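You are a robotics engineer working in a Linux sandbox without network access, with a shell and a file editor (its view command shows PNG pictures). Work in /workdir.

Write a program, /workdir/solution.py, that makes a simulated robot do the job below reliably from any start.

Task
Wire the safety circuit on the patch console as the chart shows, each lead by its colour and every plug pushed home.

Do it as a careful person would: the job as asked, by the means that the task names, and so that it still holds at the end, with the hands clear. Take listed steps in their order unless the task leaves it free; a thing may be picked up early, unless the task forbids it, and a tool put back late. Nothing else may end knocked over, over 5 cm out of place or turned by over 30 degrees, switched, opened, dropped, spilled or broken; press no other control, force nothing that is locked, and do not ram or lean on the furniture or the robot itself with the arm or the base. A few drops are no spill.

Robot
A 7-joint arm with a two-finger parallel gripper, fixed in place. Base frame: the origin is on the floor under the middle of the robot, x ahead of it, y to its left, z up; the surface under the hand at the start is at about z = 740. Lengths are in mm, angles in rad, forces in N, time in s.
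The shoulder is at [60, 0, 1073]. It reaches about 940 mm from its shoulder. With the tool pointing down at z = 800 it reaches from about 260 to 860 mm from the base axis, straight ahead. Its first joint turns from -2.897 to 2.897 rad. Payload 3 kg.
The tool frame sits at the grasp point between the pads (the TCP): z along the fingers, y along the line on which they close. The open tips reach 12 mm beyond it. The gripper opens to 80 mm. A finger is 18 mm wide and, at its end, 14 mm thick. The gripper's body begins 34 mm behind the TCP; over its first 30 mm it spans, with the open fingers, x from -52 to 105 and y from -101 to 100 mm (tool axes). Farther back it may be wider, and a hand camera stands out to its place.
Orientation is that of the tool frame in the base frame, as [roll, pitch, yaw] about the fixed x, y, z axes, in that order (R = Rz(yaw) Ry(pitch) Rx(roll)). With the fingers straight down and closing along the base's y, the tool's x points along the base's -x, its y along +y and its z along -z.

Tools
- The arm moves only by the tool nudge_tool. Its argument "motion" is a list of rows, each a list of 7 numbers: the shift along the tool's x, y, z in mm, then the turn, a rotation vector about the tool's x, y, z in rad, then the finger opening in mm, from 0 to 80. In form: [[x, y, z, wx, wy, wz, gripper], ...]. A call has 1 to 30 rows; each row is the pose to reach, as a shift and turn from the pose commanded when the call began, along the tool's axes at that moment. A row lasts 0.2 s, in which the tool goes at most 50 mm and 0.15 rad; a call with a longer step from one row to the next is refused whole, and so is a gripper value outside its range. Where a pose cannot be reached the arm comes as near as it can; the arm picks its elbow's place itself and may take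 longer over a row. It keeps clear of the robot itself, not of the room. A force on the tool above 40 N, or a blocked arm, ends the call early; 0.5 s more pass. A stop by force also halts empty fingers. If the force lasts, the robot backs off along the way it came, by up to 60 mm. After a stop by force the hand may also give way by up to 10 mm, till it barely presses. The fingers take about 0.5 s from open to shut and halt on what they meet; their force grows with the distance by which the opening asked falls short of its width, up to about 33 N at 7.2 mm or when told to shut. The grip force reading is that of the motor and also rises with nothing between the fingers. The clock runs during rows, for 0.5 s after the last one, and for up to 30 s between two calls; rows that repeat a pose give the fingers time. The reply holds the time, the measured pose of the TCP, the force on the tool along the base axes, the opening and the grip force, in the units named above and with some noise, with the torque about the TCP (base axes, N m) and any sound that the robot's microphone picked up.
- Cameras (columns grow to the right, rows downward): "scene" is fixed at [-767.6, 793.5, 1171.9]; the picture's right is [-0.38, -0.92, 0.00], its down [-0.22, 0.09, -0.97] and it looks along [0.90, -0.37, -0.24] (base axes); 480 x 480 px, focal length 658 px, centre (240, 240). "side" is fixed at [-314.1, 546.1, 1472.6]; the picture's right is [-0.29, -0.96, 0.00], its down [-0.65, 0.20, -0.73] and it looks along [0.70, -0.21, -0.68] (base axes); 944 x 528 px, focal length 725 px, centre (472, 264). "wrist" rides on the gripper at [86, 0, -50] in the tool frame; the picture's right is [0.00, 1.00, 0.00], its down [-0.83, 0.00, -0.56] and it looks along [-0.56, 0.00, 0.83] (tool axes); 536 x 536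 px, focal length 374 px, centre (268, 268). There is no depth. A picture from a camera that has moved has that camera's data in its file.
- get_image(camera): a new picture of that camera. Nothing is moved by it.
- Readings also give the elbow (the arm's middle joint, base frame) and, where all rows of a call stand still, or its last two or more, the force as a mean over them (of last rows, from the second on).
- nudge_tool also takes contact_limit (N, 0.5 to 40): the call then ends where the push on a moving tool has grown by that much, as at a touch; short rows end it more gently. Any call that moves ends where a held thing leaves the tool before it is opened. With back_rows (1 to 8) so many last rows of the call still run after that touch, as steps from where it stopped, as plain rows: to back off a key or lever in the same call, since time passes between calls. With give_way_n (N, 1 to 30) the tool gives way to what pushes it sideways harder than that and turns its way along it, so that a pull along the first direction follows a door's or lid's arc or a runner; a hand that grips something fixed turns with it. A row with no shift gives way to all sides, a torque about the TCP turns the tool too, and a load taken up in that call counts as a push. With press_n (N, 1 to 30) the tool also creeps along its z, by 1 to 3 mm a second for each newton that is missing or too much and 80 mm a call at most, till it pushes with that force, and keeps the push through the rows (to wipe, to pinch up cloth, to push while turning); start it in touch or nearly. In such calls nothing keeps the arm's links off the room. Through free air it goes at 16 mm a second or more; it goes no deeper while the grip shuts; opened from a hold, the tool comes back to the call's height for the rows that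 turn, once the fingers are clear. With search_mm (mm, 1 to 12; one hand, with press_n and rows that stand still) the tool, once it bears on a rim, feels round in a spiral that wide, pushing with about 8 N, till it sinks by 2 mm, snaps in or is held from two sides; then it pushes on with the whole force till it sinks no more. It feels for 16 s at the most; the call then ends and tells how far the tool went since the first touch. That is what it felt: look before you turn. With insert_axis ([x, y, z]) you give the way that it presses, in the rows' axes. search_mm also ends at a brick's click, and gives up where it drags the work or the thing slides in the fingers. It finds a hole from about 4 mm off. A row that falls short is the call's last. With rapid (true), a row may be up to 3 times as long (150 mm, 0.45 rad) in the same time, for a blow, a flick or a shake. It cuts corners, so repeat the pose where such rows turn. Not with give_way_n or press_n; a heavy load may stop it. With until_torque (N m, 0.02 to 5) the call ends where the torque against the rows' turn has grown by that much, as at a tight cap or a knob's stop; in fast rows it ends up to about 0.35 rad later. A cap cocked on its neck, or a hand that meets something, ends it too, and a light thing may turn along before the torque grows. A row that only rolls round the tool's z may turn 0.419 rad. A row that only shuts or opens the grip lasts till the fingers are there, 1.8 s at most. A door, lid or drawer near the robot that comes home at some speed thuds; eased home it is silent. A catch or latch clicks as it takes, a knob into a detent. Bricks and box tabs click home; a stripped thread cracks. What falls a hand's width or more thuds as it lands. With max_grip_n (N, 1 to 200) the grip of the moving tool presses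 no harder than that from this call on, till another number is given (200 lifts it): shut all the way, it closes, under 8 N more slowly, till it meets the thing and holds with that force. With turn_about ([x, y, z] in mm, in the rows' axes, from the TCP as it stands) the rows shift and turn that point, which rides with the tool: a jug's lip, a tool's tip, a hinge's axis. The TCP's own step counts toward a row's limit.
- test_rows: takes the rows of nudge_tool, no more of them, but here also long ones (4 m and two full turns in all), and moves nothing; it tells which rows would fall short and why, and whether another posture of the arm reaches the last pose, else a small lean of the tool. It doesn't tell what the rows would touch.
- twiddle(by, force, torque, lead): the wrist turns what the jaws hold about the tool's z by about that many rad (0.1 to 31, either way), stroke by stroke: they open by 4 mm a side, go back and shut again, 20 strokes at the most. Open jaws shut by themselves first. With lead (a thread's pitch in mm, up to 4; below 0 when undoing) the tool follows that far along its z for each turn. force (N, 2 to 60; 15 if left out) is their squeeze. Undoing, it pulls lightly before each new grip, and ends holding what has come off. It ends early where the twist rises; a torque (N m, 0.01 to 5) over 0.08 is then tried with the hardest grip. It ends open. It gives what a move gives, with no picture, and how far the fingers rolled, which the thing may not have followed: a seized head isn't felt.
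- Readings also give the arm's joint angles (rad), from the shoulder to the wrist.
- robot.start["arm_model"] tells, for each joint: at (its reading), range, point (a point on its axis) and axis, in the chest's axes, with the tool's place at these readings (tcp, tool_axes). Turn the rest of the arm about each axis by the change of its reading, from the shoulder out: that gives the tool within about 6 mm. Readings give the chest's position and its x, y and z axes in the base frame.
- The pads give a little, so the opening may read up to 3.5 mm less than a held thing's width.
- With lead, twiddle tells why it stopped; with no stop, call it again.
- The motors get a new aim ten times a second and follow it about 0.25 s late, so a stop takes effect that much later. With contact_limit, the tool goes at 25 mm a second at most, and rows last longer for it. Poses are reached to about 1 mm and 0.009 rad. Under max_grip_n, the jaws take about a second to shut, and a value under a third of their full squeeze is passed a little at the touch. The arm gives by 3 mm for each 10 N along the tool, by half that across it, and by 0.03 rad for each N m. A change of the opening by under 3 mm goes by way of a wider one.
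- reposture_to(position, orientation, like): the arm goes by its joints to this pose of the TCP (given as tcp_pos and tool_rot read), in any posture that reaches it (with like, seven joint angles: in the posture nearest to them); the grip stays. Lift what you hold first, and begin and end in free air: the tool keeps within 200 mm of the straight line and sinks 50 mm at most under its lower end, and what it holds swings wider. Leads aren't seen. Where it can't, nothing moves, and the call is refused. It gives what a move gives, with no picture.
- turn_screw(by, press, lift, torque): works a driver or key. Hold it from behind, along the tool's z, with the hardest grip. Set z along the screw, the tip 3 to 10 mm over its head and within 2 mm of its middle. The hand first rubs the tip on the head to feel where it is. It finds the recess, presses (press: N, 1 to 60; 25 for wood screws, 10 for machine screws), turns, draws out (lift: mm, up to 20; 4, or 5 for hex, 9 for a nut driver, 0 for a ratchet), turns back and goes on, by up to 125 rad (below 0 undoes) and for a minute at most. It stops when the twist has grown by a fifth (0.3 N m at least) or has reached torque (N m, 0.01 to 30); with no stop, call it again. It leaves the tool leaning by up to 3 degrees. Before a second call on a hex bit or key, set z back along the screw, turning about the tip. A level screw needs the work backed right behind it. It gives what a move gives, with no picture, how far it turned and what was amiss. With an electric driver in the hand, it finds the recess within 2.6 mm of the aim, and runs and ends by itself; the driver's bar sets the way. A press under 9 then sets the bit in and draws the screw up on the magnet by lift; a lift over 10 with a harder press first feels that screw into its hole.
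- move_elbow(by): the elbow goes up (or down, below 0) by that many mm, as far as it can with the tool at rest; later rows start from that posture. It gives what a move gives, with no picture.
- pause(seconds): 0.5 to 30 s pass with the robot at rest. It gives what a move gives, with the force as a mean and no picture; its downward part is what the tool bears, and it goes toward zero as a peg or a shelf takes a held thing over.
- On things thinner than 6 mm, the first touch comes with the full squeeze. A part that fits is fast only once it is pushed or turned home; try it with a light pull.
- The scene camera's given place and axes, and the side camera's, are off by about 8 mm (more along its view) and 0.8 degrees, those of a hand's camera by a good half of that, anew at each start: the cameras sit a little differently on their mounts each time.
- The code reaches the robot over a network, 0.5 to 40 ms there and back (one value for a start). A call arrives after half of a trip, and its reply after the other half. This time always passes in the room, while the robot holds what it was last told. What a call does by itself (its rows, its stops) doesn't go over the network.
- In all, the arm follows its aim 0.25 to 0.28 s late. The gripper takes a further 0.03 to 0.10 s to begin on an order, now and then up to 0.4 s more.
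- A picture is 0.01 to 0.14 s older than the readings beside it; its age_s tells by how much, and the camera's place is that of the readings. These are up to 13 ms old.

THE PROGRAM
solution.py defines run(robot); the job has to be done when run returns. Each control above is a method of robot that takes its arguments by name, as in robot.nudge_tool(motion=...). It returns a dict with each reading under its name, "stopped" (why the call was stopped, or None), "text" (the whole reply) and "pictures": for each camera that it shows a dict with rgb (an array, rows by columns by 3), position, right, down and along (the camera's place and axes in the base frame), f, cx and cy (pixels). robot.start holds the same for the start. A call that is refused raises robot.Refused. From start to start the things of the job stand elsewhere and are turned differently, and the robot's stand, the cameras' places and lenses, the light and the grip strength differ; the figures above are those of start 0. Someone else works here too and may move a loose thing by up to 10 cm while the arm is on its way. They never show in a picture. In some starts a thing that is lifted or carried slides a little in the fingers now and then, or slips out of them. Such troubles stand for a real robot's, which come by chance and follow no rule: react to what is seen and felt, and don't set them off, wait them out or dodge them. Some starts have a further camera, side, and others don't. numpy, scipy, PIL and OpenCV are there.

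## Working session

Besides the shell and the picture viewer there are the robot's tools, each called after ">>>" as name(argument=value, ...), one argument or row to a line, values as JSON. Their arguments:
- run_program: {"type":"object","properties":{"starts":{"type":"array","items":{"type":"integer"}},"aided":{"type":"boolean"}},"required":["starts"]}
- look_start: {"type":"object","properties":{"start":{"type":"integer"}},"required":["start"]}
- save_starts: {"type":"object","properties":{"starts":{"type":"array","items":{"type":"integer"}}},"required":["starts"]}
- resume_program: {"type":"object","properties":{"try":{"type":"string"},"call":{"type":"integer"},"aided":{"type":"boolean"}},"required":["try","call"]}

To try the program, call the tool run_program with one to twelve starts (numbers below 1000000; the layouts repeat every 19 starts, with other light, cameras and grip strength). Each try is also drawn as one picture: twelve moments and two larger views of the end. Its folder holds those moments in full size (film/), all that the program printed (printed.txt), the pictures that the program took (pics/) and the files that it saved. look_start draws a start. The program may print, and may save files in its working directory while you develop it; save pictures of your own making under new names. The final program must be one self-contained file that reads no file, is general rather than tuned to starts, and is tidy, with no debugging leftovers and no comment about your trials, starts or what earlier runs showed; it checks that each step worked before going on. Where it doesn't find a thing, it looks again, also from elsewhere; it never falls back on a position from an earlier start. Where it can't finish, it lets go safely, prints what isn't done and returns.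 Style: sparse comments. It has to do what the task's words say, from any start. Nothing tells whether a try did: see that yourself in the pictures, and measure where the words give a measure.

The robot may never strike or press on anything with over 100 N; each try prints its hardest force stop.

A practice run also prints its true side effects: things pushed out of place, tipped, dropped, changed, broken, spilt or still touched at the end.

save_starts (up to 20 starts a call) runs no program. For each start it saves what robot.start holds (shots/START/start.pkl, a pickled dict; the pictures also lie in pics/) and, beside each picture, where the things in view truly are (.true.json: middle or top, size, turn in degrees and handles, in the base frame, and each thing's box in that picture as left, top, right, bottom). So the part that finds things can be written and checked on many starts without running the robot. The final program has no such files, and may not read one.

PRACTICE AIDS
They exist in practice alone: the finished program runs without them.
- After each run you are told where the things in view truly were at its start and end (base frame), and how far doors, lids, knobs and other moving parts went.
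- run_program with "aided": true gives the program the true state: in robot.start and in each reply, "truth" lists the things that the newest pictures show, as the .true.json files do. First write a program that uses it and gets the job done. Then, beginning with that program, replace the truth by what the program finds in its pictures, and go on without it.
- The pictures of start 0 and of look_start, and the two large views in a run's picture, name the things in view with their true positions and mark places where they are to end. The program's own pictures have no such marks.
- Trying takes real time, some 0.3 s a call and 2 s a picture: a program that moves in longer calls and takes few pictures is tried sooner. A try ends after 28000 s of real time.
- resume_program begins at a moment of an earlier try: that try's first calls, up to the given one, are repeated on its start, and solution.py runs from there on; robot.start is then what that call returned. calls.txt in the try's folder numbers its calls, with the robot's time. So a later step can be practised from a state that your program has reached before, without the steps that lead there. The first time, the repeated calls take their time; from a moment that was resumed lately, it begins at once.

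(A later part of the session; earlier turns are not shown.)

View /workdir/view/maps.png

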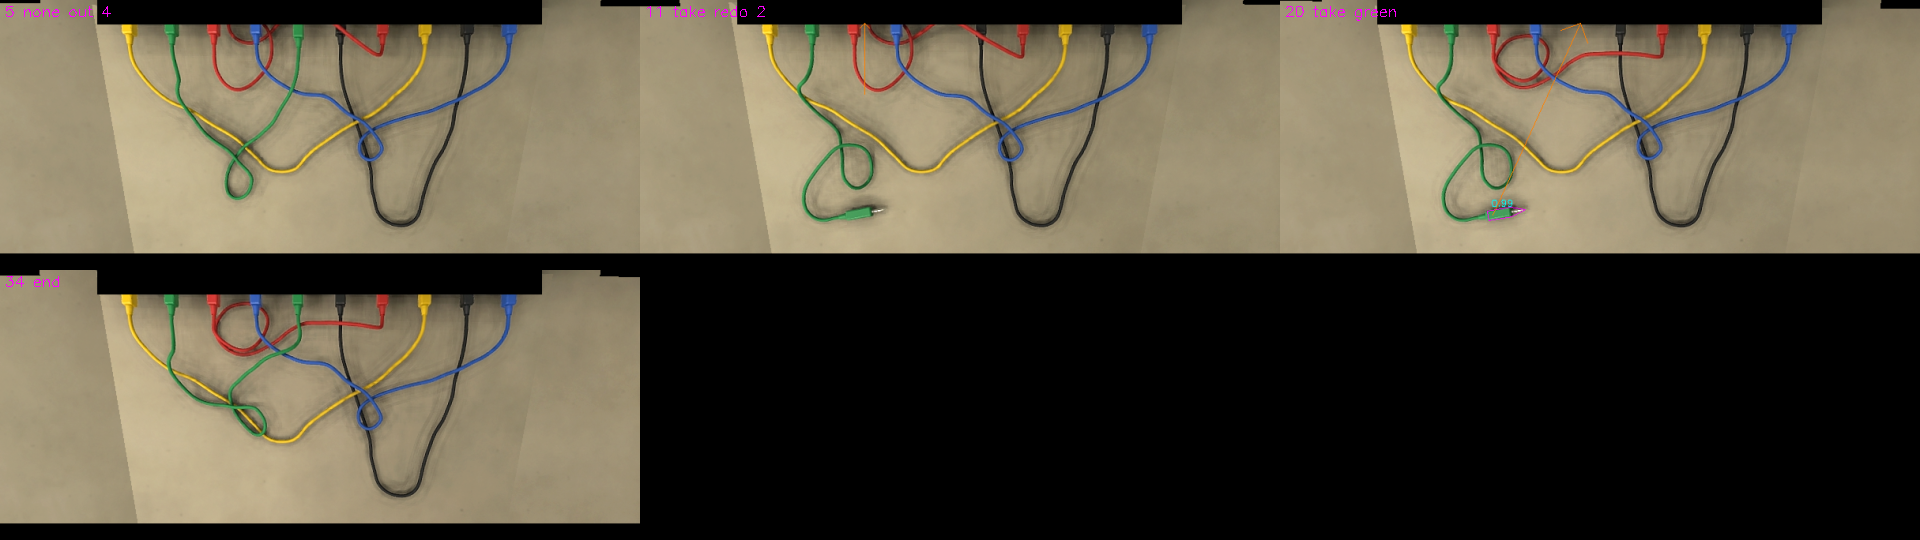

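>>> run_program(
  starts=[41,43,48,50,52,19,20,26,27,32],
)

```text
start 41: the program ran to its end; ended at 1411 s after 617 calls; force stops 0; side effects: none; picture: runs/017_start41/film.png
truly, at the start (base frame, mm): red lead middle [507.0, -89.0, 743.0]; red plug middle [458.0, 37.0, 746.0], turned 130.0 degrees; red plug middle [494.0, 59.0, 746.0], turned 117.0 degrees; yellow lead middle [314.0, 359.0, 743.0]; yellow plug middle [337.0, 214.0, 746.0], turned 121.0 degrees; yellow plug middle [377.0, 227.0, 746.0], turned 129.0 degrees; green lead middle [346.0, -179.0, 743.0]; green plug middle [356.0, -33.0, 746.0], turned 73.0 degrees; green plug middle [397.0, -42.0, 746.0], turned 66.0 degrees; black lead middle [532.0, 352.0, 743.0]; black plug middle [517.0, 214.0, 746.0], turned 67.0 degrees; black plug middle [558.0, 205.0, 746.0], turned 78.0 degrees; blue lead middle [408.0, 228.0, 743.0]; blue plug middle [355.0, 90.0, 746.0], turned 75.0 degrees; blue plug middle [397.0, 86.0, 746.0], turned 86.0 degrees
truly, at the end (base frame, mm): red lead middle [470.0, 138.0, 762.0]; red plug middle [569.0, 225.0, 782.0], turned -28.0 degrees; red plug middle [569.0, 33.0, 782.0], turned -110.0 degrees; yellow lead middle [462.0, 163.0, 765.0]; yellow plug middle [569.0, 321.0, 782.0], turned -90.0 degrees; yellow plug middle [569.0, -15.0, 782.0], turned -81.0 degrees; green lead middle [432.0, 190.0, 760.0]; green plug middle [569.0, 273.0, 782.0], turned -90.0 degrees; green plug middle [569.0, 129.0, 782.0], turned -91.0 degrees; black lead middle [431.0, 24.0, 770.0]; black plug middle [569.0, -63.0, 782.0], turned -90.0 degrees; black plug middle [569.0, 81.0, 782.0], turned -90.0 degrees; blue lead middle [497.0, 47.0, 771.0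]; blue plug middle [569.0, 177.0, 782.0], turned 90.0 degrees; blue plug middle [569.0, -111.0, 782.0], turned -157.0 degrees; wiring chart middle [809.0, 90.0, 908.0], turned -92.0 degrees
blue lead: the plug is covered; trying again
20 steps

start 43: the program ran to its end; ended at 854 s after 428 calls; force stops 0; side effects: none; picture: runs/017_start43/film.png
truly, at the start (base frame, mm): red lead middle [624.0, 270.0, 743.0]; red plug middle [498.0, 345.0, 746.0], turned 143.0 degrees; red plug middle [525.0, 378.0, 746.0], turned 144.0 degrees; yellow lead middle [129.0, 570.0, 743.0]; yellow plug middle [220.0, 456.0, 746.0], turned 146.0 degrees; yellow plug middle [249.0, 486.0, 746.0], turned 148.0 degrees; green lead middle [448.0, 266.0, 743.0]; green plug middle [323.0, 341.0, 746.0], turned 136.0 degrees; green plug middle [349.0, 374.0, 746.0], turned 129.0 degrees; black lead middle [350.0, 605.0, 743.0]; black plug middle [446.0, 494.0, 746.0], turned 133.0 degrees; black plug middle [473.0, 526.0, 746.0], turned 126.0 degrees; blue lead middle [215.0, 641.0, 743.0]; blue plug middle [278.0, 509.0, 746.0], turned 111.0 degrees; blue plug middle [313.0, 533.0, 746.0], turned 113.0 degrees; wiring chart middle [647.0, 698.0, 908.0], turned -56.0 degrees
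truly, at the end (base frame, mm): red lead middle [402.0, 447.0, 765.0]; red plug middle [420.0, 597.0, 782.0], turned -142.0 degrees; red plug middle [556.0, 461.0, 782.0], turned -60.0 degrees; yellow lead middle [391.0, 470.0, 771.0]; yellow plug middle [590.0, 427.0, 782.0], turned 54.0 degrees; yellow plug middle [352.0, 665.0, 782.0], turned -76.0 degrees; green lead middle [353.0, 476.0, 768.0]; green plug middle [386.0, 631.0, 782.0], turned -86.0 degrees; green plug middle [488.0, 529.0, 782.0], turned -47.0 degrees; black lead middle [467.0, 382.0, 766.0]; black plug middle [522.0, 495.0, 782.0], turned 160.0 degrees; black plug middle [624.0, 393.0, 782.0], turned 110.0 degrees; blue lead middle [484.0, 392.0, 767.0]; blue plug middle [658.0, 359.0, 782.0], turned -45.0 degrees; blue plug middle [454.0, 563.0, 782.0], turned -72.0 degrees; wiring chart middle [647.0, 698.0, 908.0], turned -56.0 degrees
13 steps

start 48: the program ran to its end; ended at 1178 s after 513 calls; force stops 0; side effects: none; picture: runs/017_start48/film.png
truly, at the start (base frame, mm): red lead middle [643.0, 332.0, 743.0]; red plug middle [522.0, 384.0, 746.0], turned -176.0 degrees; red plug middle [529.0, 425.0, 746.0], turned 164.0 degrees; yellow lead middle [206.0, 516.0, 743.0]; yellow plug middle [289.0, 395.0, 746.0], turned 142.0 degrees; yellow plug middle [320.0, 424.0, 746.0], turned 144.0 degrees; green lead middle [515.0, 201.0, 743.0]; green plug middle [392.0, 279.0, 746.0], turned 134.0 degrees; green plug middle [420.0, 311.0, 746.0], turned 127.0 degrees; black lead middle [350.0, 641.0, 744.0]; black plug middle [438.0, 533.0, 746.0], turned -20.0 degrees; black plug middle [457.0, 537.0, 746.0], turned 103.0 degrees; blue lead middle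 [344.0, 575.0, 743.0]; blue plug middle [371.0, 431.0, 746.0], turned 86.0 degrees; blue plug middle [410.0, 446.0, 746.0], turned 89.0 degrees
truly, at the end (base frame, mm): red lead middle [404.0, 470.0, 756.0]; red plug middle [420.0, 597.0, 782.0], turned -45.0 degrees; red plug middle [556.0, 461.0, 782.0], turned -61.0 degrees; yellow lead middle [400.0, 472.0, 770.0]; yellow plug middle [353.0, 665.0, 782.0], turned -3.0 degrees; yellow plug middle [590.0, 427.0, 782.0], turned -136.0 degrees; green lead middle [345.0, 496.0, 756.0]; green plug middle [488.0, 529.0, 782.0], turned -62.0 degrees; green plug middle [386.0, 631.0, 782.0], turned 135.0 degrees; black lead middle [471.0, 406.0, 769.0]; black plug middle [624.0, 394.0, 782.0], turned -85.0 degrees; black plug middle [522.0, 495.0, 782.0], turned -98.0 degrees; blue lead middle [493.0, 394.0, 763.0]; blue plug middle [454.0, 563.0, 782.0], turned 134.0 degrees; blue plug middle [658.0, 360.0, 782.0], turned -86.0 degrees; wiring chart middle [581.0, 745.0, 908.0], turned -49.0 degrees
16 steps

start 50: the program ran to its end; ended at 1458 s after 670 calls; force stops 0; side effects: none; picture: runs/017_start50/film.png
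truly, at the start (base frame, mm): red lead middle [435.0, 221.0, 745.0]; red plug middle [312.0, 301.0, 746.0], turned -81.0 degrees; red plug middle [341.0, 331.0, 746.0], turned -123.0 degrees; yellow lead middle [3.0, 410.0, 741.0]; yellow plug middle [131.0, 339.0, 746.0], turned -107.0 degrees; yellow plug middle [145.0, 378.0, 746.0], turned -124.0 degrees; green lead middle [400.0, 207.0, 743.0]; green plug middle [257.0, 212.0, 746.0], turned -134.0 degrees; green plug middle [259.0, 253.0, 746.0], turned -147.0 degrees; black lead middle [196.0, 559.0, 743.0]; black plug middle [291.0, 459.0, 746.0], turned 117.0 degrees; black plug middle [325.0, 484.0, 746.0], turned 128.0 degrees; blue lead middle [126.0, 447.0, 743.0]; blue plug middle [234.0, 350.0, 746.0], turned 133.0 degrees; blue plug middle [258.0, 385.0, 746.0], turned 135.0 degrees; wiring chart middle [651.0, 549.0, 908.0], turned -49.0 degrees
truly, at the end (base frame, mm): red lead middle [292.0, 325.0, 765.0]; red plug middle [314.0, 491.0, 782.0], turned -45.0 degrees; red plug middle [450.0, 355.0, 782.0], turned 127.0 degrees; yellow lead middle [307.0, 382.0, 766.0]; yellow plug middle [246.0, 559.0, 782.0], turned -109.0 degrees; yellow plug middle [484.0, 321.0, 782.0], turned -45.0 degrees; green lead middle [256.0, 369.0, 763.0]; green plug middle [382.0, 423.0, 782.0], turned -42.0 degrees; green plug middle [280.0, 525.0, 782.0], turned 119.0 degrees; black lead middle [368.0, 260.0, 755.0]; black plug middle [416.0, 389.0, 782.0], turned -45.0 degrees; black plug middle [518.0, 288.0, 782.0], turned 146.0 degrees; blue lead middle [364.0, 276.0, 756.0]; blue plug middle [552.0, 254.0, 782.0], turned -65.0 degrees; blue plug middle [348.0, 457.0, 782.0], turned -140.0 degrees;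 wiring chart middle [651.0, 549.0, 908.0], turned -49.0 degrees
blue lead: the plug has slipped out; trying again
green lead: the way down is blocked; trying again
green lead: the plug has slipped out; trying again
22 steps

start 52: the program ran to its end; ended at 1026 s after 507 calls; force stops 0; side effects: none; picture: runs/017_start52/film.png
truly, at the start (base frame, mm): red lead middle [470.0, 212.0, 743.0]; red plug middle [373.0, 318.0, 746.0], turned 121.0 degrees; red plug middle [407.0, 342.0, 746.0], turned 130.0 degrees; yellow lead middle [133.0, 400.0, 743.0]; yellow plug middle [208.0, 274.0, 746.0], turned 139.0 degrees; yellow plug middle [241.0, 301.0, 746.0], turned 135.0 degrees; green lead middle [542.0, 98.0, 743.0]; green plug middle [417.0, 174.0, 746.0], turned 136.0 degrees; green plug middle [443.0, 206.0, 746.0], turned 130.0 degrees; black lead middle [241.0, 503.0, 743.0]; black plug middle [326.0, 384.0, 746.0], turned 128.0 degrees; black plug middle [356.0, 413.0, 746.0], turned 121.0 degrees; blue lead middle [155.0, 464.0, 743.0]; blue plug middle [246.0, 349.0, 746.0], turned 127.0 degrees; blue plug middle [275.0, 380.0, 746.0], turned 126.0 degrees; wiring chart middle [663.0, 527.0, 908.0], turned -39.0 degrees
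truly, at the end (base frame, mm): red lead middle [313.0, 334.0, 761.0]; red plug middle [314.0, 491.0, 782.0], turned -37.0 degrees; red plug middle [450.0, 355.0, 782.0], turned 138.0 degrees; yellow lead middle [299.0, 366.0, 769.0]; yellow plug middle [484.0, 321.0, 782.0], turned -55.0 degrees; yellow plug middle [246.0, 559.0, 782.0], turned -101.0 degrees; green lead middle [236.0, 379.0, 770.0]; green plug middle [382.0, 423.0, 782.0], turned -42.0 degrees; green plug middle [280.0, 525.0, 782.0], turned -59.0 degrees; black lead middle [371.0, 250.0, 766.0]; black plug middle [416.0, 389.0, 782.0], turned -35.0 degrees; black plug middle [518.0, 287.0, 782.0], turned -48.0 degrees; blue lead middle [373.0, 284.0, 764.0]; blue plug middle [348.0, 457.0, 782.0], turned -67.0 degrees; blue plug middle [552.0, 254.0, 782.0], turned -30.0 degrees; wiring chart middle [663.0, 527.0, 908.0], turned -39.0 degrees
16 steps

start 19: the program ran to its end; ended at 2056 s after 1202 calls; force stops 0; side effects: none; picture: runs/017_start19/film.png
truly, at the start (base frame, mm): red lead middle [548.0, 226.0, 743.0]; red plug middle [423.0, 293.0, 746.0], turned 150.0 degrees; red plug middle [444.0, 330.0, 746.0], turned 150.0 degrees; yellow lead middle [81.0, 339.0, 742.0]; yellow plug middle [198.0, 251.0, 746.0], turned -134.0 degrees; yellow plug middle [218.0, 288.0, 746.0], turned -145.0 degrees; green lead middle [456.0, 168.0, 743.0]; green plug middle [310.0, 170.0, 746.0], turned 166.0 degrees; green plug middle [316.0, 211.0, 746.0], turned 160.0 degrees; black lead middle [232.0, 490.0, 743.0]; black plug middle [338.0, 390.0, 746.0], turned 139.0 degrees; black plug middle [362.0, 424.0, 746.0], turned 132.0 degrees; blue lead middle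 [145.0, 469.0, 743.0]; blue plug middle [234.0, 354.0, 746.0], turned 123.0 degrees; blue plug middle [263.0, 384.0, 746.0], turned 125.0 degrees; wiring chart middle [575.0, 619.0, 908.0], turned -50.0 degrees
truly, at the end (base frame, mm): red lead middle [282.0, 335.0, 759.0]; red plug middle [313.0, 490.0, 782.0], turned 92.0 degrees; red plug middle [450.0, 355.0, 782.0], turned 104.0 degrees; yellow lead middle [295.0, 376.0, 789.0]; yellow plug middle [482.0, 320.0, 782.0], turned -46.0 degrees; yellow plug middle [246.0, 559.0, 782.0], turned 131.0 degrees; green lead middle [210.0, 332.0, 756.0]; green plug middle [381.0, 423.0, 782.0], turned -43.0 degrees; green plug middle [274.0, 241.0, 746.0], turned 134.0 degrees; black lead middle [390.0, 246.0, 764.0]; black plug middle [415.0, 388.0, 782.0], turned 46.0 degrees; black plug middle [517.0, 287.0, 782.0], turned 135.0 degrees; blue lead middle [374.0, 282.0, 766.0]; blue plug middle [552.0, 253.0, 782.0], turned 131.0 degrees; blue plug middle [347.0, 456.0, 782.0], turned 133.0 degrees; wiring chart middle [575.0, 619.0, 908.0], turned -50.0 degrees
green lead: the plug is covered; trying again
green lead: the plug has moved; trying again
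green lead: the way down is blocked; trying again
green lead: the way down is blocked; trying again
red lead: the lead is caught; trying again
red lead: the lead is caught; trying again
red lead: the lead is caught; trying again
blue lead: the lead is caught; trying again
blue lead: the lead is caught; trying again
blue lead: the lead is caught; trying again
blue lead: the lead is caught; trying again
red lead: the lead is caught; trying again
red lead: the lead is caught; trying again
blue lead: the lead is caught; trying again
blue lead: the lead is caught; trying again
red lead: the lead is caught; trying again
green lead: the lead is caught; trying again
green lead: the lead is caught; trying again
green lead: the lead is caught; trying again
yellow lead: the lead is caught; trying again
yellow lead: the lead is caught; trying again
yellow lead: the lead is caught; trying again
yellow lead: the lead is caught; trying again
yellow lead: the lead is caught; trying again
yellow lead: the lead is caught; trying again
black lead: the lead is caught; trying again
black lead: the lead is caught; trying again
black lead: the lead is caught; trying again
black lead: the lead is caught; trying again
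yellow lead: the cable was missed; trying again
black lead: the lead is caught; trying again
black lead: the lead is caught; trying again
yellow lead: the lead is caught; trying again
black lead: the lead is caught; trying again
Not finished: it took too many attempts. Not wired: socket 2 (green), socket 3 (red), socket 4 (blue), socket 5 (green), socket 6 (black), socket 7 (red), socket 8 (yellow), socket 9 (black), socket 10 (blue).

start 20: the program ran to its end; ended at 1273 s after 570 calls; force stops 0; side effects: none; picture: runs/017_start20/film.png
truly, at the start (base frame, mm): red lead middle [665.0, 246.0, 743.0]; red plug middle [576.0, 361.0, 746.0], turned 122.0 degrees; red plug middle [612.0, 382.0, 746.0], turned 123.0 degrees; yellow lead middle [197.0, 565.0, 743.0]; yellow plug middle [247.0, 427.0, 746.0], turned 127.0 degrees; yellow plug middle [284.0, 447.0, 746.0], turned 129.0 degrees; green lead middle [522.0, 266.0, 743.0]; green plug middle [405.0, 354.0, 746.0], turned 130.0 degrees; green plug middle [434.0, 383.0, 746.0], turned 123.0 degrees; black lead middle [320.0, 672.0, 742.0]; black plug middle [393.0, 565.0, 746.0], turned 102.0 degrees; black plug middle [433.0, 575.0, 746.0], turned 16.0 degrees; blue lead middle [395.0, 577.0, 747.0]; blue plug middle [447.0, 446.0, 746.0], turned 89.0 degrees; blue plug middle [485.0, 462.0, 746.0], turned 52.0 degrees
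truly, at the end (base frame, mm): red lead middle [403.0, 430.0, 759.0]; red plug middle [556.0, 461.0, 782.0], turned 164.0 degrees; red plug middle [420.0, 597.0, 782.0], turned 135.0 degrees; yellow lead middle [392.0, 472.0, 761.0]; yellow plug middle [590.0, 427.0, 782.0], turned 13.0 degrees; yellow plug middle [353.0, 665.0, 782.0], turned -51.0 degrees; green lead middle [350.0, 486.0, 760.0]; green plug middle [488.0, 529.0, 782.0], turned 101.0 degrees; green plug middle [386.0, 631.0, 782.0], turned -65.0 degrees; black lead middle [481.0, 360.0, 759.0]; black plug middle [624.0, 393.0, 782.0], turned -45.0 degrees; black plug middle [522.0, 495.0, 782.0], turned 15.0 degrees; blue lead middle [478.0, 370.0, 758.0]; blue plug middle [454.0, 563.0, 782.0], turned -45.0 degrees; blue plug middle [658.0, 359.0, 782.0], turned 95.0 degrees; wiring chart middle [720.0, 610.0, 908.0], turned -44.0 degrees
blue lead: the cable is too near the console; trying again
19 steps

start 26: the program ran to its end; ended at 992 s after 467 calls; force stops 0; side effects: none; picture: runs/017_start26/film.png
truly, at the start (base frame, mm): red lead middle [570.0, 289.0, 744.0]; red plug middle [528.0, 427.0, 746.0], turned 19.0 degrees; red plug middle [569.0, 436.0, 746.0], turned 28.0 degrees; yellow lead middle [206.0, 580.0, 744.0]; yellow plug middle [289.0, 458.0, 746.0], turned -45.0 degrees; yellow plug middle [322.0, 490.0, 746.0], turned -47.0 degrees; green lead middle [530.0, 210.0, 743.0]; green plug middle [416.0, 305.0, 746.0], turned 124.0 degrees; green plug middle [449.0, 329.0, 746.0], turned -76.0 degrees; black lead middle [391.0, 645.0, 743.0]; black plug middle [490.0, 537.0, 746.0], turned 135.0 degrees; black plug middle [517.0, 569.0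, 746.0], turned 128.0 degrees; blue lead middle [290.0, 500.0, 743.0]; blue plug middle [424.0, 442.0, 746.0], turned 159.0 degrees; blue plug middle [435.0, 483.0, 746.0], turned -122.0 degrees
truly, at the end (base frame, mm): red lead middle [478.0, 443.0, 764.0]; red plug middle [491.0, 597.0, 782.0], turned -72.0 degrees; red plug middle [627.0, 461.0, 782.0], turned -74.0 degrees; yellow lead middle [463.0, 473.0, 759.0]; yellow plug middle [661.0, 427.0, 782.0], turned -52.0 degrees; yellow plug middle [423.0, 665.0, 782.0], turned -123.0 degrees; green lead middle [419.0, 488.0, 761.0]; green plug middle [457.0, 631.0, 782.0], turned -46.0 degrees; green plug middle [559.0, 529.0, 782.0], turned -61.0 degrees; black lead middle [555.0, 349.0, 756.0]; black plug middle [593.0, 495.0, 782.0], turned -135.0 degrees; black plug middle [695.0, 393.0, 782.0], turned -68.0 degrees; blue lead middle [548.0, 385.0, 766.0]; blue plug middle [525.0, 563.0, 782.0], turned 171.0 degrees; blue plug middle [728.0, 360.0, 782.0], turned 140.0 degrees; wiring chart middle [830.0, 626.0, 908.0], turned -43.0 degrees
14 steps

start 27: the program ran to its end; ended at 937 s after 449 calls; force stops 0; side effects: none; picture: runs/017_start27/film.png
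truly, at the start (base frame, mm): red lead middle [605.0, 340.0, 744.0]; red plug middle [551.0, 475.0, 747.0], turned -76.0 degrees; red plug middle [593.0, 487.0, 746.0], turned 85.0 degrees; yellow lead middle [267.0, 553.0, 743.0]; yellow plug middle [329.0, 420.0, 746.0], turned 132.0 degrees; yellow plug middle [364.0, 443.0, 746.0], turned 134.0 degrees; green lead middle [578.0, 373.0, 744.0]; green plug middle [433.0, 398.0, 746.0], turned 49.0 degrees; green plug middle [448.0, 438.0, 746.0], turned 79.0 degrees; black lead middle [316.0, 708.0, 743.0]; black plug middle [392.0, 583.0, 746.0], turned 123.0 degrees; black plug middle [424.0, 610.0, 746.0], turned 117.0 degrees; blue lead middle [397.0, 644.0, 743.0]; blue plug middle [453.0, 514.0, 746.0], turned 115.0 degrees; blue plug middle [491.0, 531.0, 746.0], turned 108.0 degrees
truly, at the end (base frame, mm): red lead middle [449.0, 470.0, 763.0]; red plug middle [456.0, 632.0, 782.0], turned 145.0 degrees; red plug middle [591.0, 497.0, 782.0], turned -57.0 degrees; yellow lead middle [427.0, 514.0, 773.0]; yellow plug middle [625.0, 463.0, 782.0], turned 178.0 degrees; yellow plug middle [388.0, 700.0, 782.0], turned -47.0 degrees; green lead middle [386.0, 525.0, 757.0]; green plug middle [524.0, 565.0, 782.0], turned 127.0 degrees; green plug middle [422.0, 666.0, 782.0], turned 135.0 degrees; black lead middle [506.0, 418.0, 765.0]; black plug middle [659.0, 429.0, 782.0], turned 105.0 degrees; black plug middle [557.0, 530.0, 782.0], turned 86.0 degrees; blue lead middle [502.0, 421.0, 761.0]; blue plug middle [693.0, 395.0, 782.0], turned -92.0 degrees; blue plug middle [490.0, 598.0, 782.0], turned -145.0 degrees; wiring chart middle [716.0, 732.0, 908.0], turned -43.0 degrees
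14 steps

start 32: the program ran to its end; ended at 1090 s after 484 calls; force stops 0; side effects: none; picture: runs/017_start32/film.png
truly, at the start (base frame, mm): red lead middle [680.0, 376.0, 743.0]; red plug middle [562.0, 463.0, 746.0], turned 138.0 degrees; red plug middle [592.0, 493.0, 746.0], turned 139.0 degrees; yellow lead middle [364.0, 552.0, 743.0]; yellow plug middle [451.0, 434.0, 746.0], turned 171.0 degrees; yellow plug middle [481.0, 464.0, 746.0], turned 165.0 degrees; green lead middle [439.0, 271.0, 742.0]; green plug middle [353.0, 389.0, 746.0], turned 63.0 degrees; green plug middle [390.0, 408.0, 746.0], turned 67.0 degrees; black lead middle [353.0, 671.0, 743.0]; black plug middle [453.0, 564.0, 746.0], turned 135.0 degrees; black plug middle [479.0, 596.0, 746.0], turned 129.0 degrees; blue lead middle [269.0, 599.0, 743.0]; blue plug middle [376.0, 493.0, 746.0], turned 154.0 degrees; blue plug middle [397.0, 535.0, 746.0], turned -84.0 degrees
truly, at the end (base frame, mm): red lead middle [436.0, 483.0, 758.0]; red plug middle [456.0, 632.0, 782.0], turned -32.0 degrees; red plug middle [591.0, 497.0, 782.0], turned -131.0 degrees; yellow lead middle [437.0, 510.0, 771.0]; yellow plug middle [388.0, 700.0, 782.0], turned 93.0 degrees; yellow plug middle [625.0, 463.0, 782.0], turned 142.0 degrees; green lead middle [383.0, 509.0, 765.0]; green plug middle [422.0, 667.0, 782.0], turned -45.0 degrees; green plug middle [523.0, 564.0, 782.0], turned -70.0 degrees; black lead middle [516.0, 389.0, 758.0]; black plug middle [557.0, 531.0, 782.0], turned 137.0 degrees; black plug middle [659.0, 429.0, 782.0], turned 147.0 degrees; blue lead middle [515.0, 423.0, 770.0]; blue plug middle [490.0, 598.0, 782.0], turned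 2.0 degrees; blue plug middle [693.0, 395.0, 782.0], turned -58.0 degrees; wiring chart middle [707.0, 698.0, 908.0], turned -35.0 degrees
red lead: the cable is too near the console; trying again
16 steps
```

```bash
cd /workdir && ls src old && wc -l src/*.py && mkdir -p old/src_017 && cp src/*.py old/src_017/ && cat src/00_head.py src/10_view.py src/40_arm.py
```

```text
old:
lib1.py
src1
src_008
src_009
src_012
src_013

src:
00_head.py
10_view.py
20_console.py
30_table.py
40_arm.py
50_plan.py
60_job.py
   74 src/00_head.py
   70 src/10_view.py
  128 src/20_console.py
  231 src/30_table.py
  178 src/40_arm.py
  242 src/50_plan.py
  458 src/60_job.py
 1381 total
"""Wire the patch console as its chart shows.

Lengths are in mm and angles in rad. Once the console is found, all places are in its frame:
the origin is on the table under the middle of the face, x runs into the face, y left, z up.
"""
import itertools
from dataclasses import dataclass, replace
from functools import cached_property, partial

import cv2
import numpy as np
from scipy import ndimage
from scipy.optimize import least_squares, minimize
from scipy.spatial.transform import Rotation

rad = np.radians
norm = np.linalg.norm
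AHEAD, LEFT, UP = np.eye(3)

COLOURS = ("red", "yellow", "green", "black", "blue")
TABLE_Z, TABLE_DEPTH, TABLE_HALF = 740.0, 292.0, 465.0
CONSOLE_HALF, CONSOLE_DEPTH, CONSOLE_TOP = 256.0, 90.0, 104.0
PITCH, SOCKET_Z, RING, RING_Z = 48.0, 42.0, 7.0, 41.4
SOCKETS = np.array([[0.0, (4.5 - i) * PITCH, SOCKET_Z] for i in range(10)])
RINGS = SOCKETS + (RING_Z - SOCKET_Z) * UP
# A plug's own frame has its origin in the middle of the body and x along the pin.
BODY_HALF, BODY_SIDE, PIN, SLEEVE, CABLE = 15.0, 6.0, 18.0, 11.0, 500.0


def wrap(angle):
    return (angle + np.pi) % (2 * np.pi) - np.pi


def heading(yaw):
    return np.stack([np.cos(yaw), np.sin(yaw), np.zeros_like(yaw, float)], -1)


def azimuth(v):
    return np.arctan2(v[..., 1], v[..., 0])


def turn(vector):
    return cv2.Rodrigues(np.asarray(vector, float))[0]


def turn_vector(matrix):
    return Rotation.from_matrix(matrix).as_rotvec()


def hand(yaw, tilt):
    """Tool axes with the camera behind and the fingers leaning forward, towards yaw."""
    z = heading(yaw) * np.sin(tilt) - UP * np.cos(tilt)
    x = -heading(yaw) * np.cos(tilt) - UP * np.sin(tilt)
    return np.column_stack([x, heading(yaw + np.pi / 2), z])


def at_height(place, z):
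    return np.array([place[0], place[1], z], float)


def slide(eye, points, z):
    """The points, moved along the lines of sight from the eye to a height."""
    return eye + (points - eye) * ((z - eye[2]) / (points[..., 2] - eye[2]))[..., None]


def lattice(xs, ys, zs=(0.0,)):
    return np.stack(np.meshgrid(xs, ys, zs, indexing="ij"), -1).reshape(-1, 3).astype(float)


def disc(radius):
    size = 2 * max(1, int(round(radius))) + 1
    return cv2.getStructuringElement(cv2.MORPH_ELLIPSE, (size, size))


class Frame:
    """The console's place and yaw in the base frame, and the error of the hand camera's mount."""

    def __init__(self, state=(0, 0, TABLE_Z, 0, 0, 0, 0, 0, 0, 0)):
        self.set(state)

    def set(self, state):
        self.state = np.array(state, float)
        self.origin, self.yaw = self.state[:3], self.state[3]
        self.axes = turn(self.yaw * UP)
        self.camera_shift, self.camera_turn = self.state[4:7], turn(self.state[7:])

    def base(self, points):
        return self.origin + points @ self.axes.T

    def local(self, points):
        return (points - self.origin) @ self.axes


def on_table(points):
    x, y = points[..., 0], abs(points[..., 1])
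    return (x > -TABLE_DEPTH) & (y < TABLE_HALF) & ((x < -1) | (y > CONSOLE_HALF + 25))


class View:
    """A picture of the hand camera."""

    def __init__(self, picture, frame):
        self.rgb = np.ascontiguousarray(picture["rgb"])
        self.given_place = np.array(picture["position"], float)
        axes = np.column_stack([picture["right"], picture["down"], picture["along"]])
        self.given_axes = Rotation.from_matrix(axes).as_matrix()
        self.f = float(picture["f"])
        self.centre = np.array([picture["cx"], picture["cy"]]) - 0.5
        self.size = np.array(self.rgb.shape[1::-1])
        self.frame = frame

    def pose(self, frame=None):
        frame = frame or self.frame
        place = frame.local(self.given_place + self.given_axes @ frame.camera_shift)
        return place, frame.axes.T @ self.given_axes @ frame.camera_turn

    def project(self, points, frame=None):
        place, axes = self.pose(frame)
        q = (points - place) @ axes
        return q[..., :2] / np.maximum(q[..., 2:], 1e-3) * self.f + self.centre

    def rays(self, pixels):
        flat = (np.asarray(pixels, float) - self.centre) / self.f
        return np.concatenate([flat, np.ones_like(flat[..., :1])], -1) @ self.pose()[1].T

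    def shows(self, points):
        """Which points lie in the picture, and not behind the wide open fingers."""
        pixels = self.project(points)
        u, v = np.moveaxis((pixels - self.centre) / self.f, -1, 0)
        inside = np.all((pixels >= 2) & (pixels <= self.size - 3), -1)
        return inside & ((v < 0.25) | (abs(u) < 0.33))

    @cached_property
    def tint(self):
        """The colour of the bare table in this picture."""
        grid = lattice(np.arange(-TABLE_DEPTH, 0, 4), np.arange(-TABLE_HALF, TABLE_HALF, 4))
        shown = grid[self.shows(grid) & on_table(grid)]
        return np.maximum(np.median(self.sample(shown[None])[0] if len(shown) else self.rgb.reshape(-1, 3), 0), 1)

    def sample(self, points):
        pixels = np.clip(self.project(points), -9, 9999).astype(np.float32)
        return cv2.remap(self.rgb, pixels[..., 0], pixels[..., 1], cv2.INTER_LINEAR)


SNAG = 7.0  # the pull in N at which a lead counts as caught


class Kinematics:
    def __init__(self, start):
        model = start["arm_model"]
        chest = np.array(start["chest position"], float)
        self.zero = np.array(model["at"], float)
        self.low, self.high = np.array(model["range"], float).T
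        self.points = np.array(model["point"], float) + chest
        self.axes = np.array(model["axis"], float)
        self.axes /= norm(self.axes, axis=1, keepdims=True)
        self.tcp = np.array(model["tcp"], float) + chest
        self.tool = Rotation.from_matrix(np.array(model["tool_axes"], float).T).as_matrix()

    def forward(self, q):
        """Tool place, tool axes, and the point and direction of each joint's axis."""
        R, shift = np.eye(3), np.zeros(3)
        points, axes = np.empty((7, 3)), np.empty((7, 3))
        for i in range(7):
            points[i], axes[i] = R @ self.points[i] + shift, R @ self.axes[i]
            R = R @ turn(self.axes[i] * (q[i] - self.zero[i]))
            shift = points[i] - R @ self.points[i]
        return R @ self.tcp + shift, R @ self.tool, points, axes

    def solve(self, place, R, q, margin):
        """Joint angles near q that reach the pose, or None."""
        low, high = self.low + margin, self.high - margin
        q = np.clip(q, low, high)
        for _ in range(25):
            p, now, points, axes = self.forward(q)
            miss = np.concatenate([(place - p) / 300, cv2.Rodrigues(R @ now.T)[0].ravel()])
            if norm(miss) < 2e-3:
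                return q
            J = np.vstack([np.cross(axes, p - points).T / 300, axes.T])
            for _ in range(3):
                step = J.T @ np.linalg.solve(J @ J.T + 1e-3 * np.eye(6), miss)
                stuck = ((q <= low) & (step < 0)) | ((q >= high) & (step > 0))
                if not stuck.any():
                    break
                J[:, stuck] = 0
            q = np.clip(q + step * min(1, 0.4 / max(abs(step).max(), 1e-9)), low, high)
        return None


class Arm:
    """Moves the hand by place, yaw and tilt. Its yaw is unwrapped, as far as the wrist has turned."""

    def __init__(self, robot, frame):
        self.robot, self.frame = robot, frame
        self.kinematics = Kinematics(robot.start)
        self.opening = 80.0
        self.base_yaw = 0.0
        self.heard = ""
        self.read(robot.start)
        self.aim, self.aim_axes = self.base_place, self.base_axes

    def read(self, reply):
        self.base_place = np.array(reply["tcp_pos"], float)
        self.base_axes = Rotation.from_euler("xyz", reply["tool_rot"]).as_matrix()
        self.base_yaw += wrap(azimuth(self.base_axes[:, 1]) - np.pi / 2 - self.base_yaw)
        self.joints = np.array(reply["joint angles"], float)
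        self.width = reply["gripper_width"]
        self.force = np.array(reply.get("mean force", reply["wrist_force"]), float) @ self.frame.axes
        self.stopped = reply.get("stopped")
        self.heard += "".join(line for line in reply.get("text", "").splitlines() if line.startswith("heard"))
        self.reply = reply #DBG

    @property
    def place(self):
        return self.frame.local(self.base_place)

    @property
    def axes(self):
        return self.frame.axes.T @ self.base_axes

    @property
    def yaw(self):
        return self.base_yaw - self.frame.yaw

    @property
    def tilt(self):
        return np.arctan2(self.base_axes[:, 2] @ heading(self.base_yaw), -self.base_axes[2, 2])

    def unwrap(self, place, yaw):
        """The yaw plus the whole turns that bring it into the wrist's range."""
        middle = azimuth(self.frame.base(place)) - self.frame.yaw + rad(45)
        return middle + wrap(yaw - middle)

    def posture(self, place, yaw, tilt, margin=0.1):
        """Joint angles with the elbow up that reach the pose, or None."""
        target = self.frame.base(place)
        roll = azimuth(target) - self.frame.yaw - self.unwrap(place, yaw)
        if not self.kinematics.low[6] + 0.15 < roll < self.kinematics.high[6] - 0.15:
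            return None
        for swing in (0, 0.8, -0.8):
            seed = np.array([azimuth(target) + 1.2 * swing, 0.5, -swing, 2.3, 0, 0.6, roll])
            q = self.kinematics.solve(target, self.frame.axes @ hand(yaw, tilt), seed, margin)
            if q is not None and abs(q[2]) < 1.2:
                return q
        return None

    def nearest(self, place, yaw, tilt):
        """The place, moved towards the middle of the arm's range as far as it takes to be reached."""
        target = self.frame.base(place)
        way = np.sign(550 - norm(target[:2])) * heading(azimuth(target) - self.frame.yaw)
        places = place + np.outer(range(0, 240, 20), way)
        return next((p for p in places if self.posture(p, yaw, tilt) is not None), place)

    def go(self, place=None, yaw=None, tilt=None, opening=None, step=44.0, rest=0, **options):
        """Move straight to the pose; True if the hand got there."""
        p0, yaw0, tilt0 = self.place, self.yaw, self.tilt
        place = p0 if place is None else np.array(place, float)
        yaw = yaw0 if yaw is None else self.unwrap(place, yaw)
        tilt = tilt0 if tilt is None else tilt
        self.opening = self.opening if opening is None else float(opening)
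        angle = np.hypot(yaw - yaw0, tilt - tilt0)
        count = int(max(1, np.ceil(norm(place - p0) / step), np.ceil(angle / 0.135)))
        poses = [(self.frame.base(p0 + (place - p0) * t),
                  self.frame.axes @ hand(yaw0 + (yaw - yaw0) * t, tilt0 + (tilt - tilt0) * t))
                 for t in np.arange(1, count + 1) / count]
        # The hand misses its aim a little; a short move keeps that miss, a long one doesn't.
        if norm(place - p0) < 25:
            self.aim = self.base_place
        if angle < 0.03:
            self.aim_axes = self.base_axes
        while poses:
            batch, poses = poses[:20], poses[20:]
            batch += batch[-1:] * (0 if poses else rest)
            self.read(self.robot.nudge_tool(motion=[self.row(*pose) for pose in batch], **options))
            self.aim, self.aim_axes = batch[-1]
            miss = turn_vector(self.aim_axes.T @ self.base_axes)
            DBG(self, "go", miss) #DBG
            if self.stopped or norm(self.base_place - self.aim) > 8 or norm(miss) > 0.05:
                self.aim, self.aim_axes = self.base_place, self.base_axes
                return False
            self.aim = self.aim + 0.3 * (self.base_place - self.aim)
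            self.aim_axes = self.aim_axes @ turn(0.3 * miss)
        return True

    def row(self, place, axes):
        w = turn_vector(self.aim_axes.T @ axes)
        shift = self.aim_axes.T @ (place - self.aim)
        return [*map(float, shift), *map(float, w * (norm(w) > 0.005)), self.opening]

    def draw(self, *pose):
        """Move with a lead in the hand, going on after a brief catch; True unless the lead stays caught."""
        for _ in range(3):
            self.go(*pose, contact_limit=SNAG)
            if not self.stopped or norm(self.force) > SNAG / 2:
                break
        return not self.stopped

    def grip(self, opening):
        self.go(opening=opening, rest=2)

    def untwist(self):
        """Bring the elbow back up if it has swung aside; needs free air all round."""
        like = self.posture(self.place, self.yaw, self.tilt)
        if like is None or abs(like - self.joints).max() < 0.5:
            return
        angles = Rotation.from_matrix(self.base_axes).as_euler("xyz")
        try:
            self.read(self.robot.reposture_to(position=self.base_place.tolist(), orientation=angles.tolist(),
                                              like=like.tolist()))
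        except self.robot.Refused:
            LOG("reposture refused") #DBG
            return
        self.base_yaw = self.unwrap(self.place, self.yaw) + self.frame.yaw
        DBG(self, "reposture", np.zeros(3)) #DBG
        self.aim, self.aim_axes = self.base_place, self.base_axes

    def look(self):
        picture = self.robot.get_image(camera="wrist")["pictures"]["wrist"]
        PIC(self, picture) #DBG
        return View(picture, self.frame)
```

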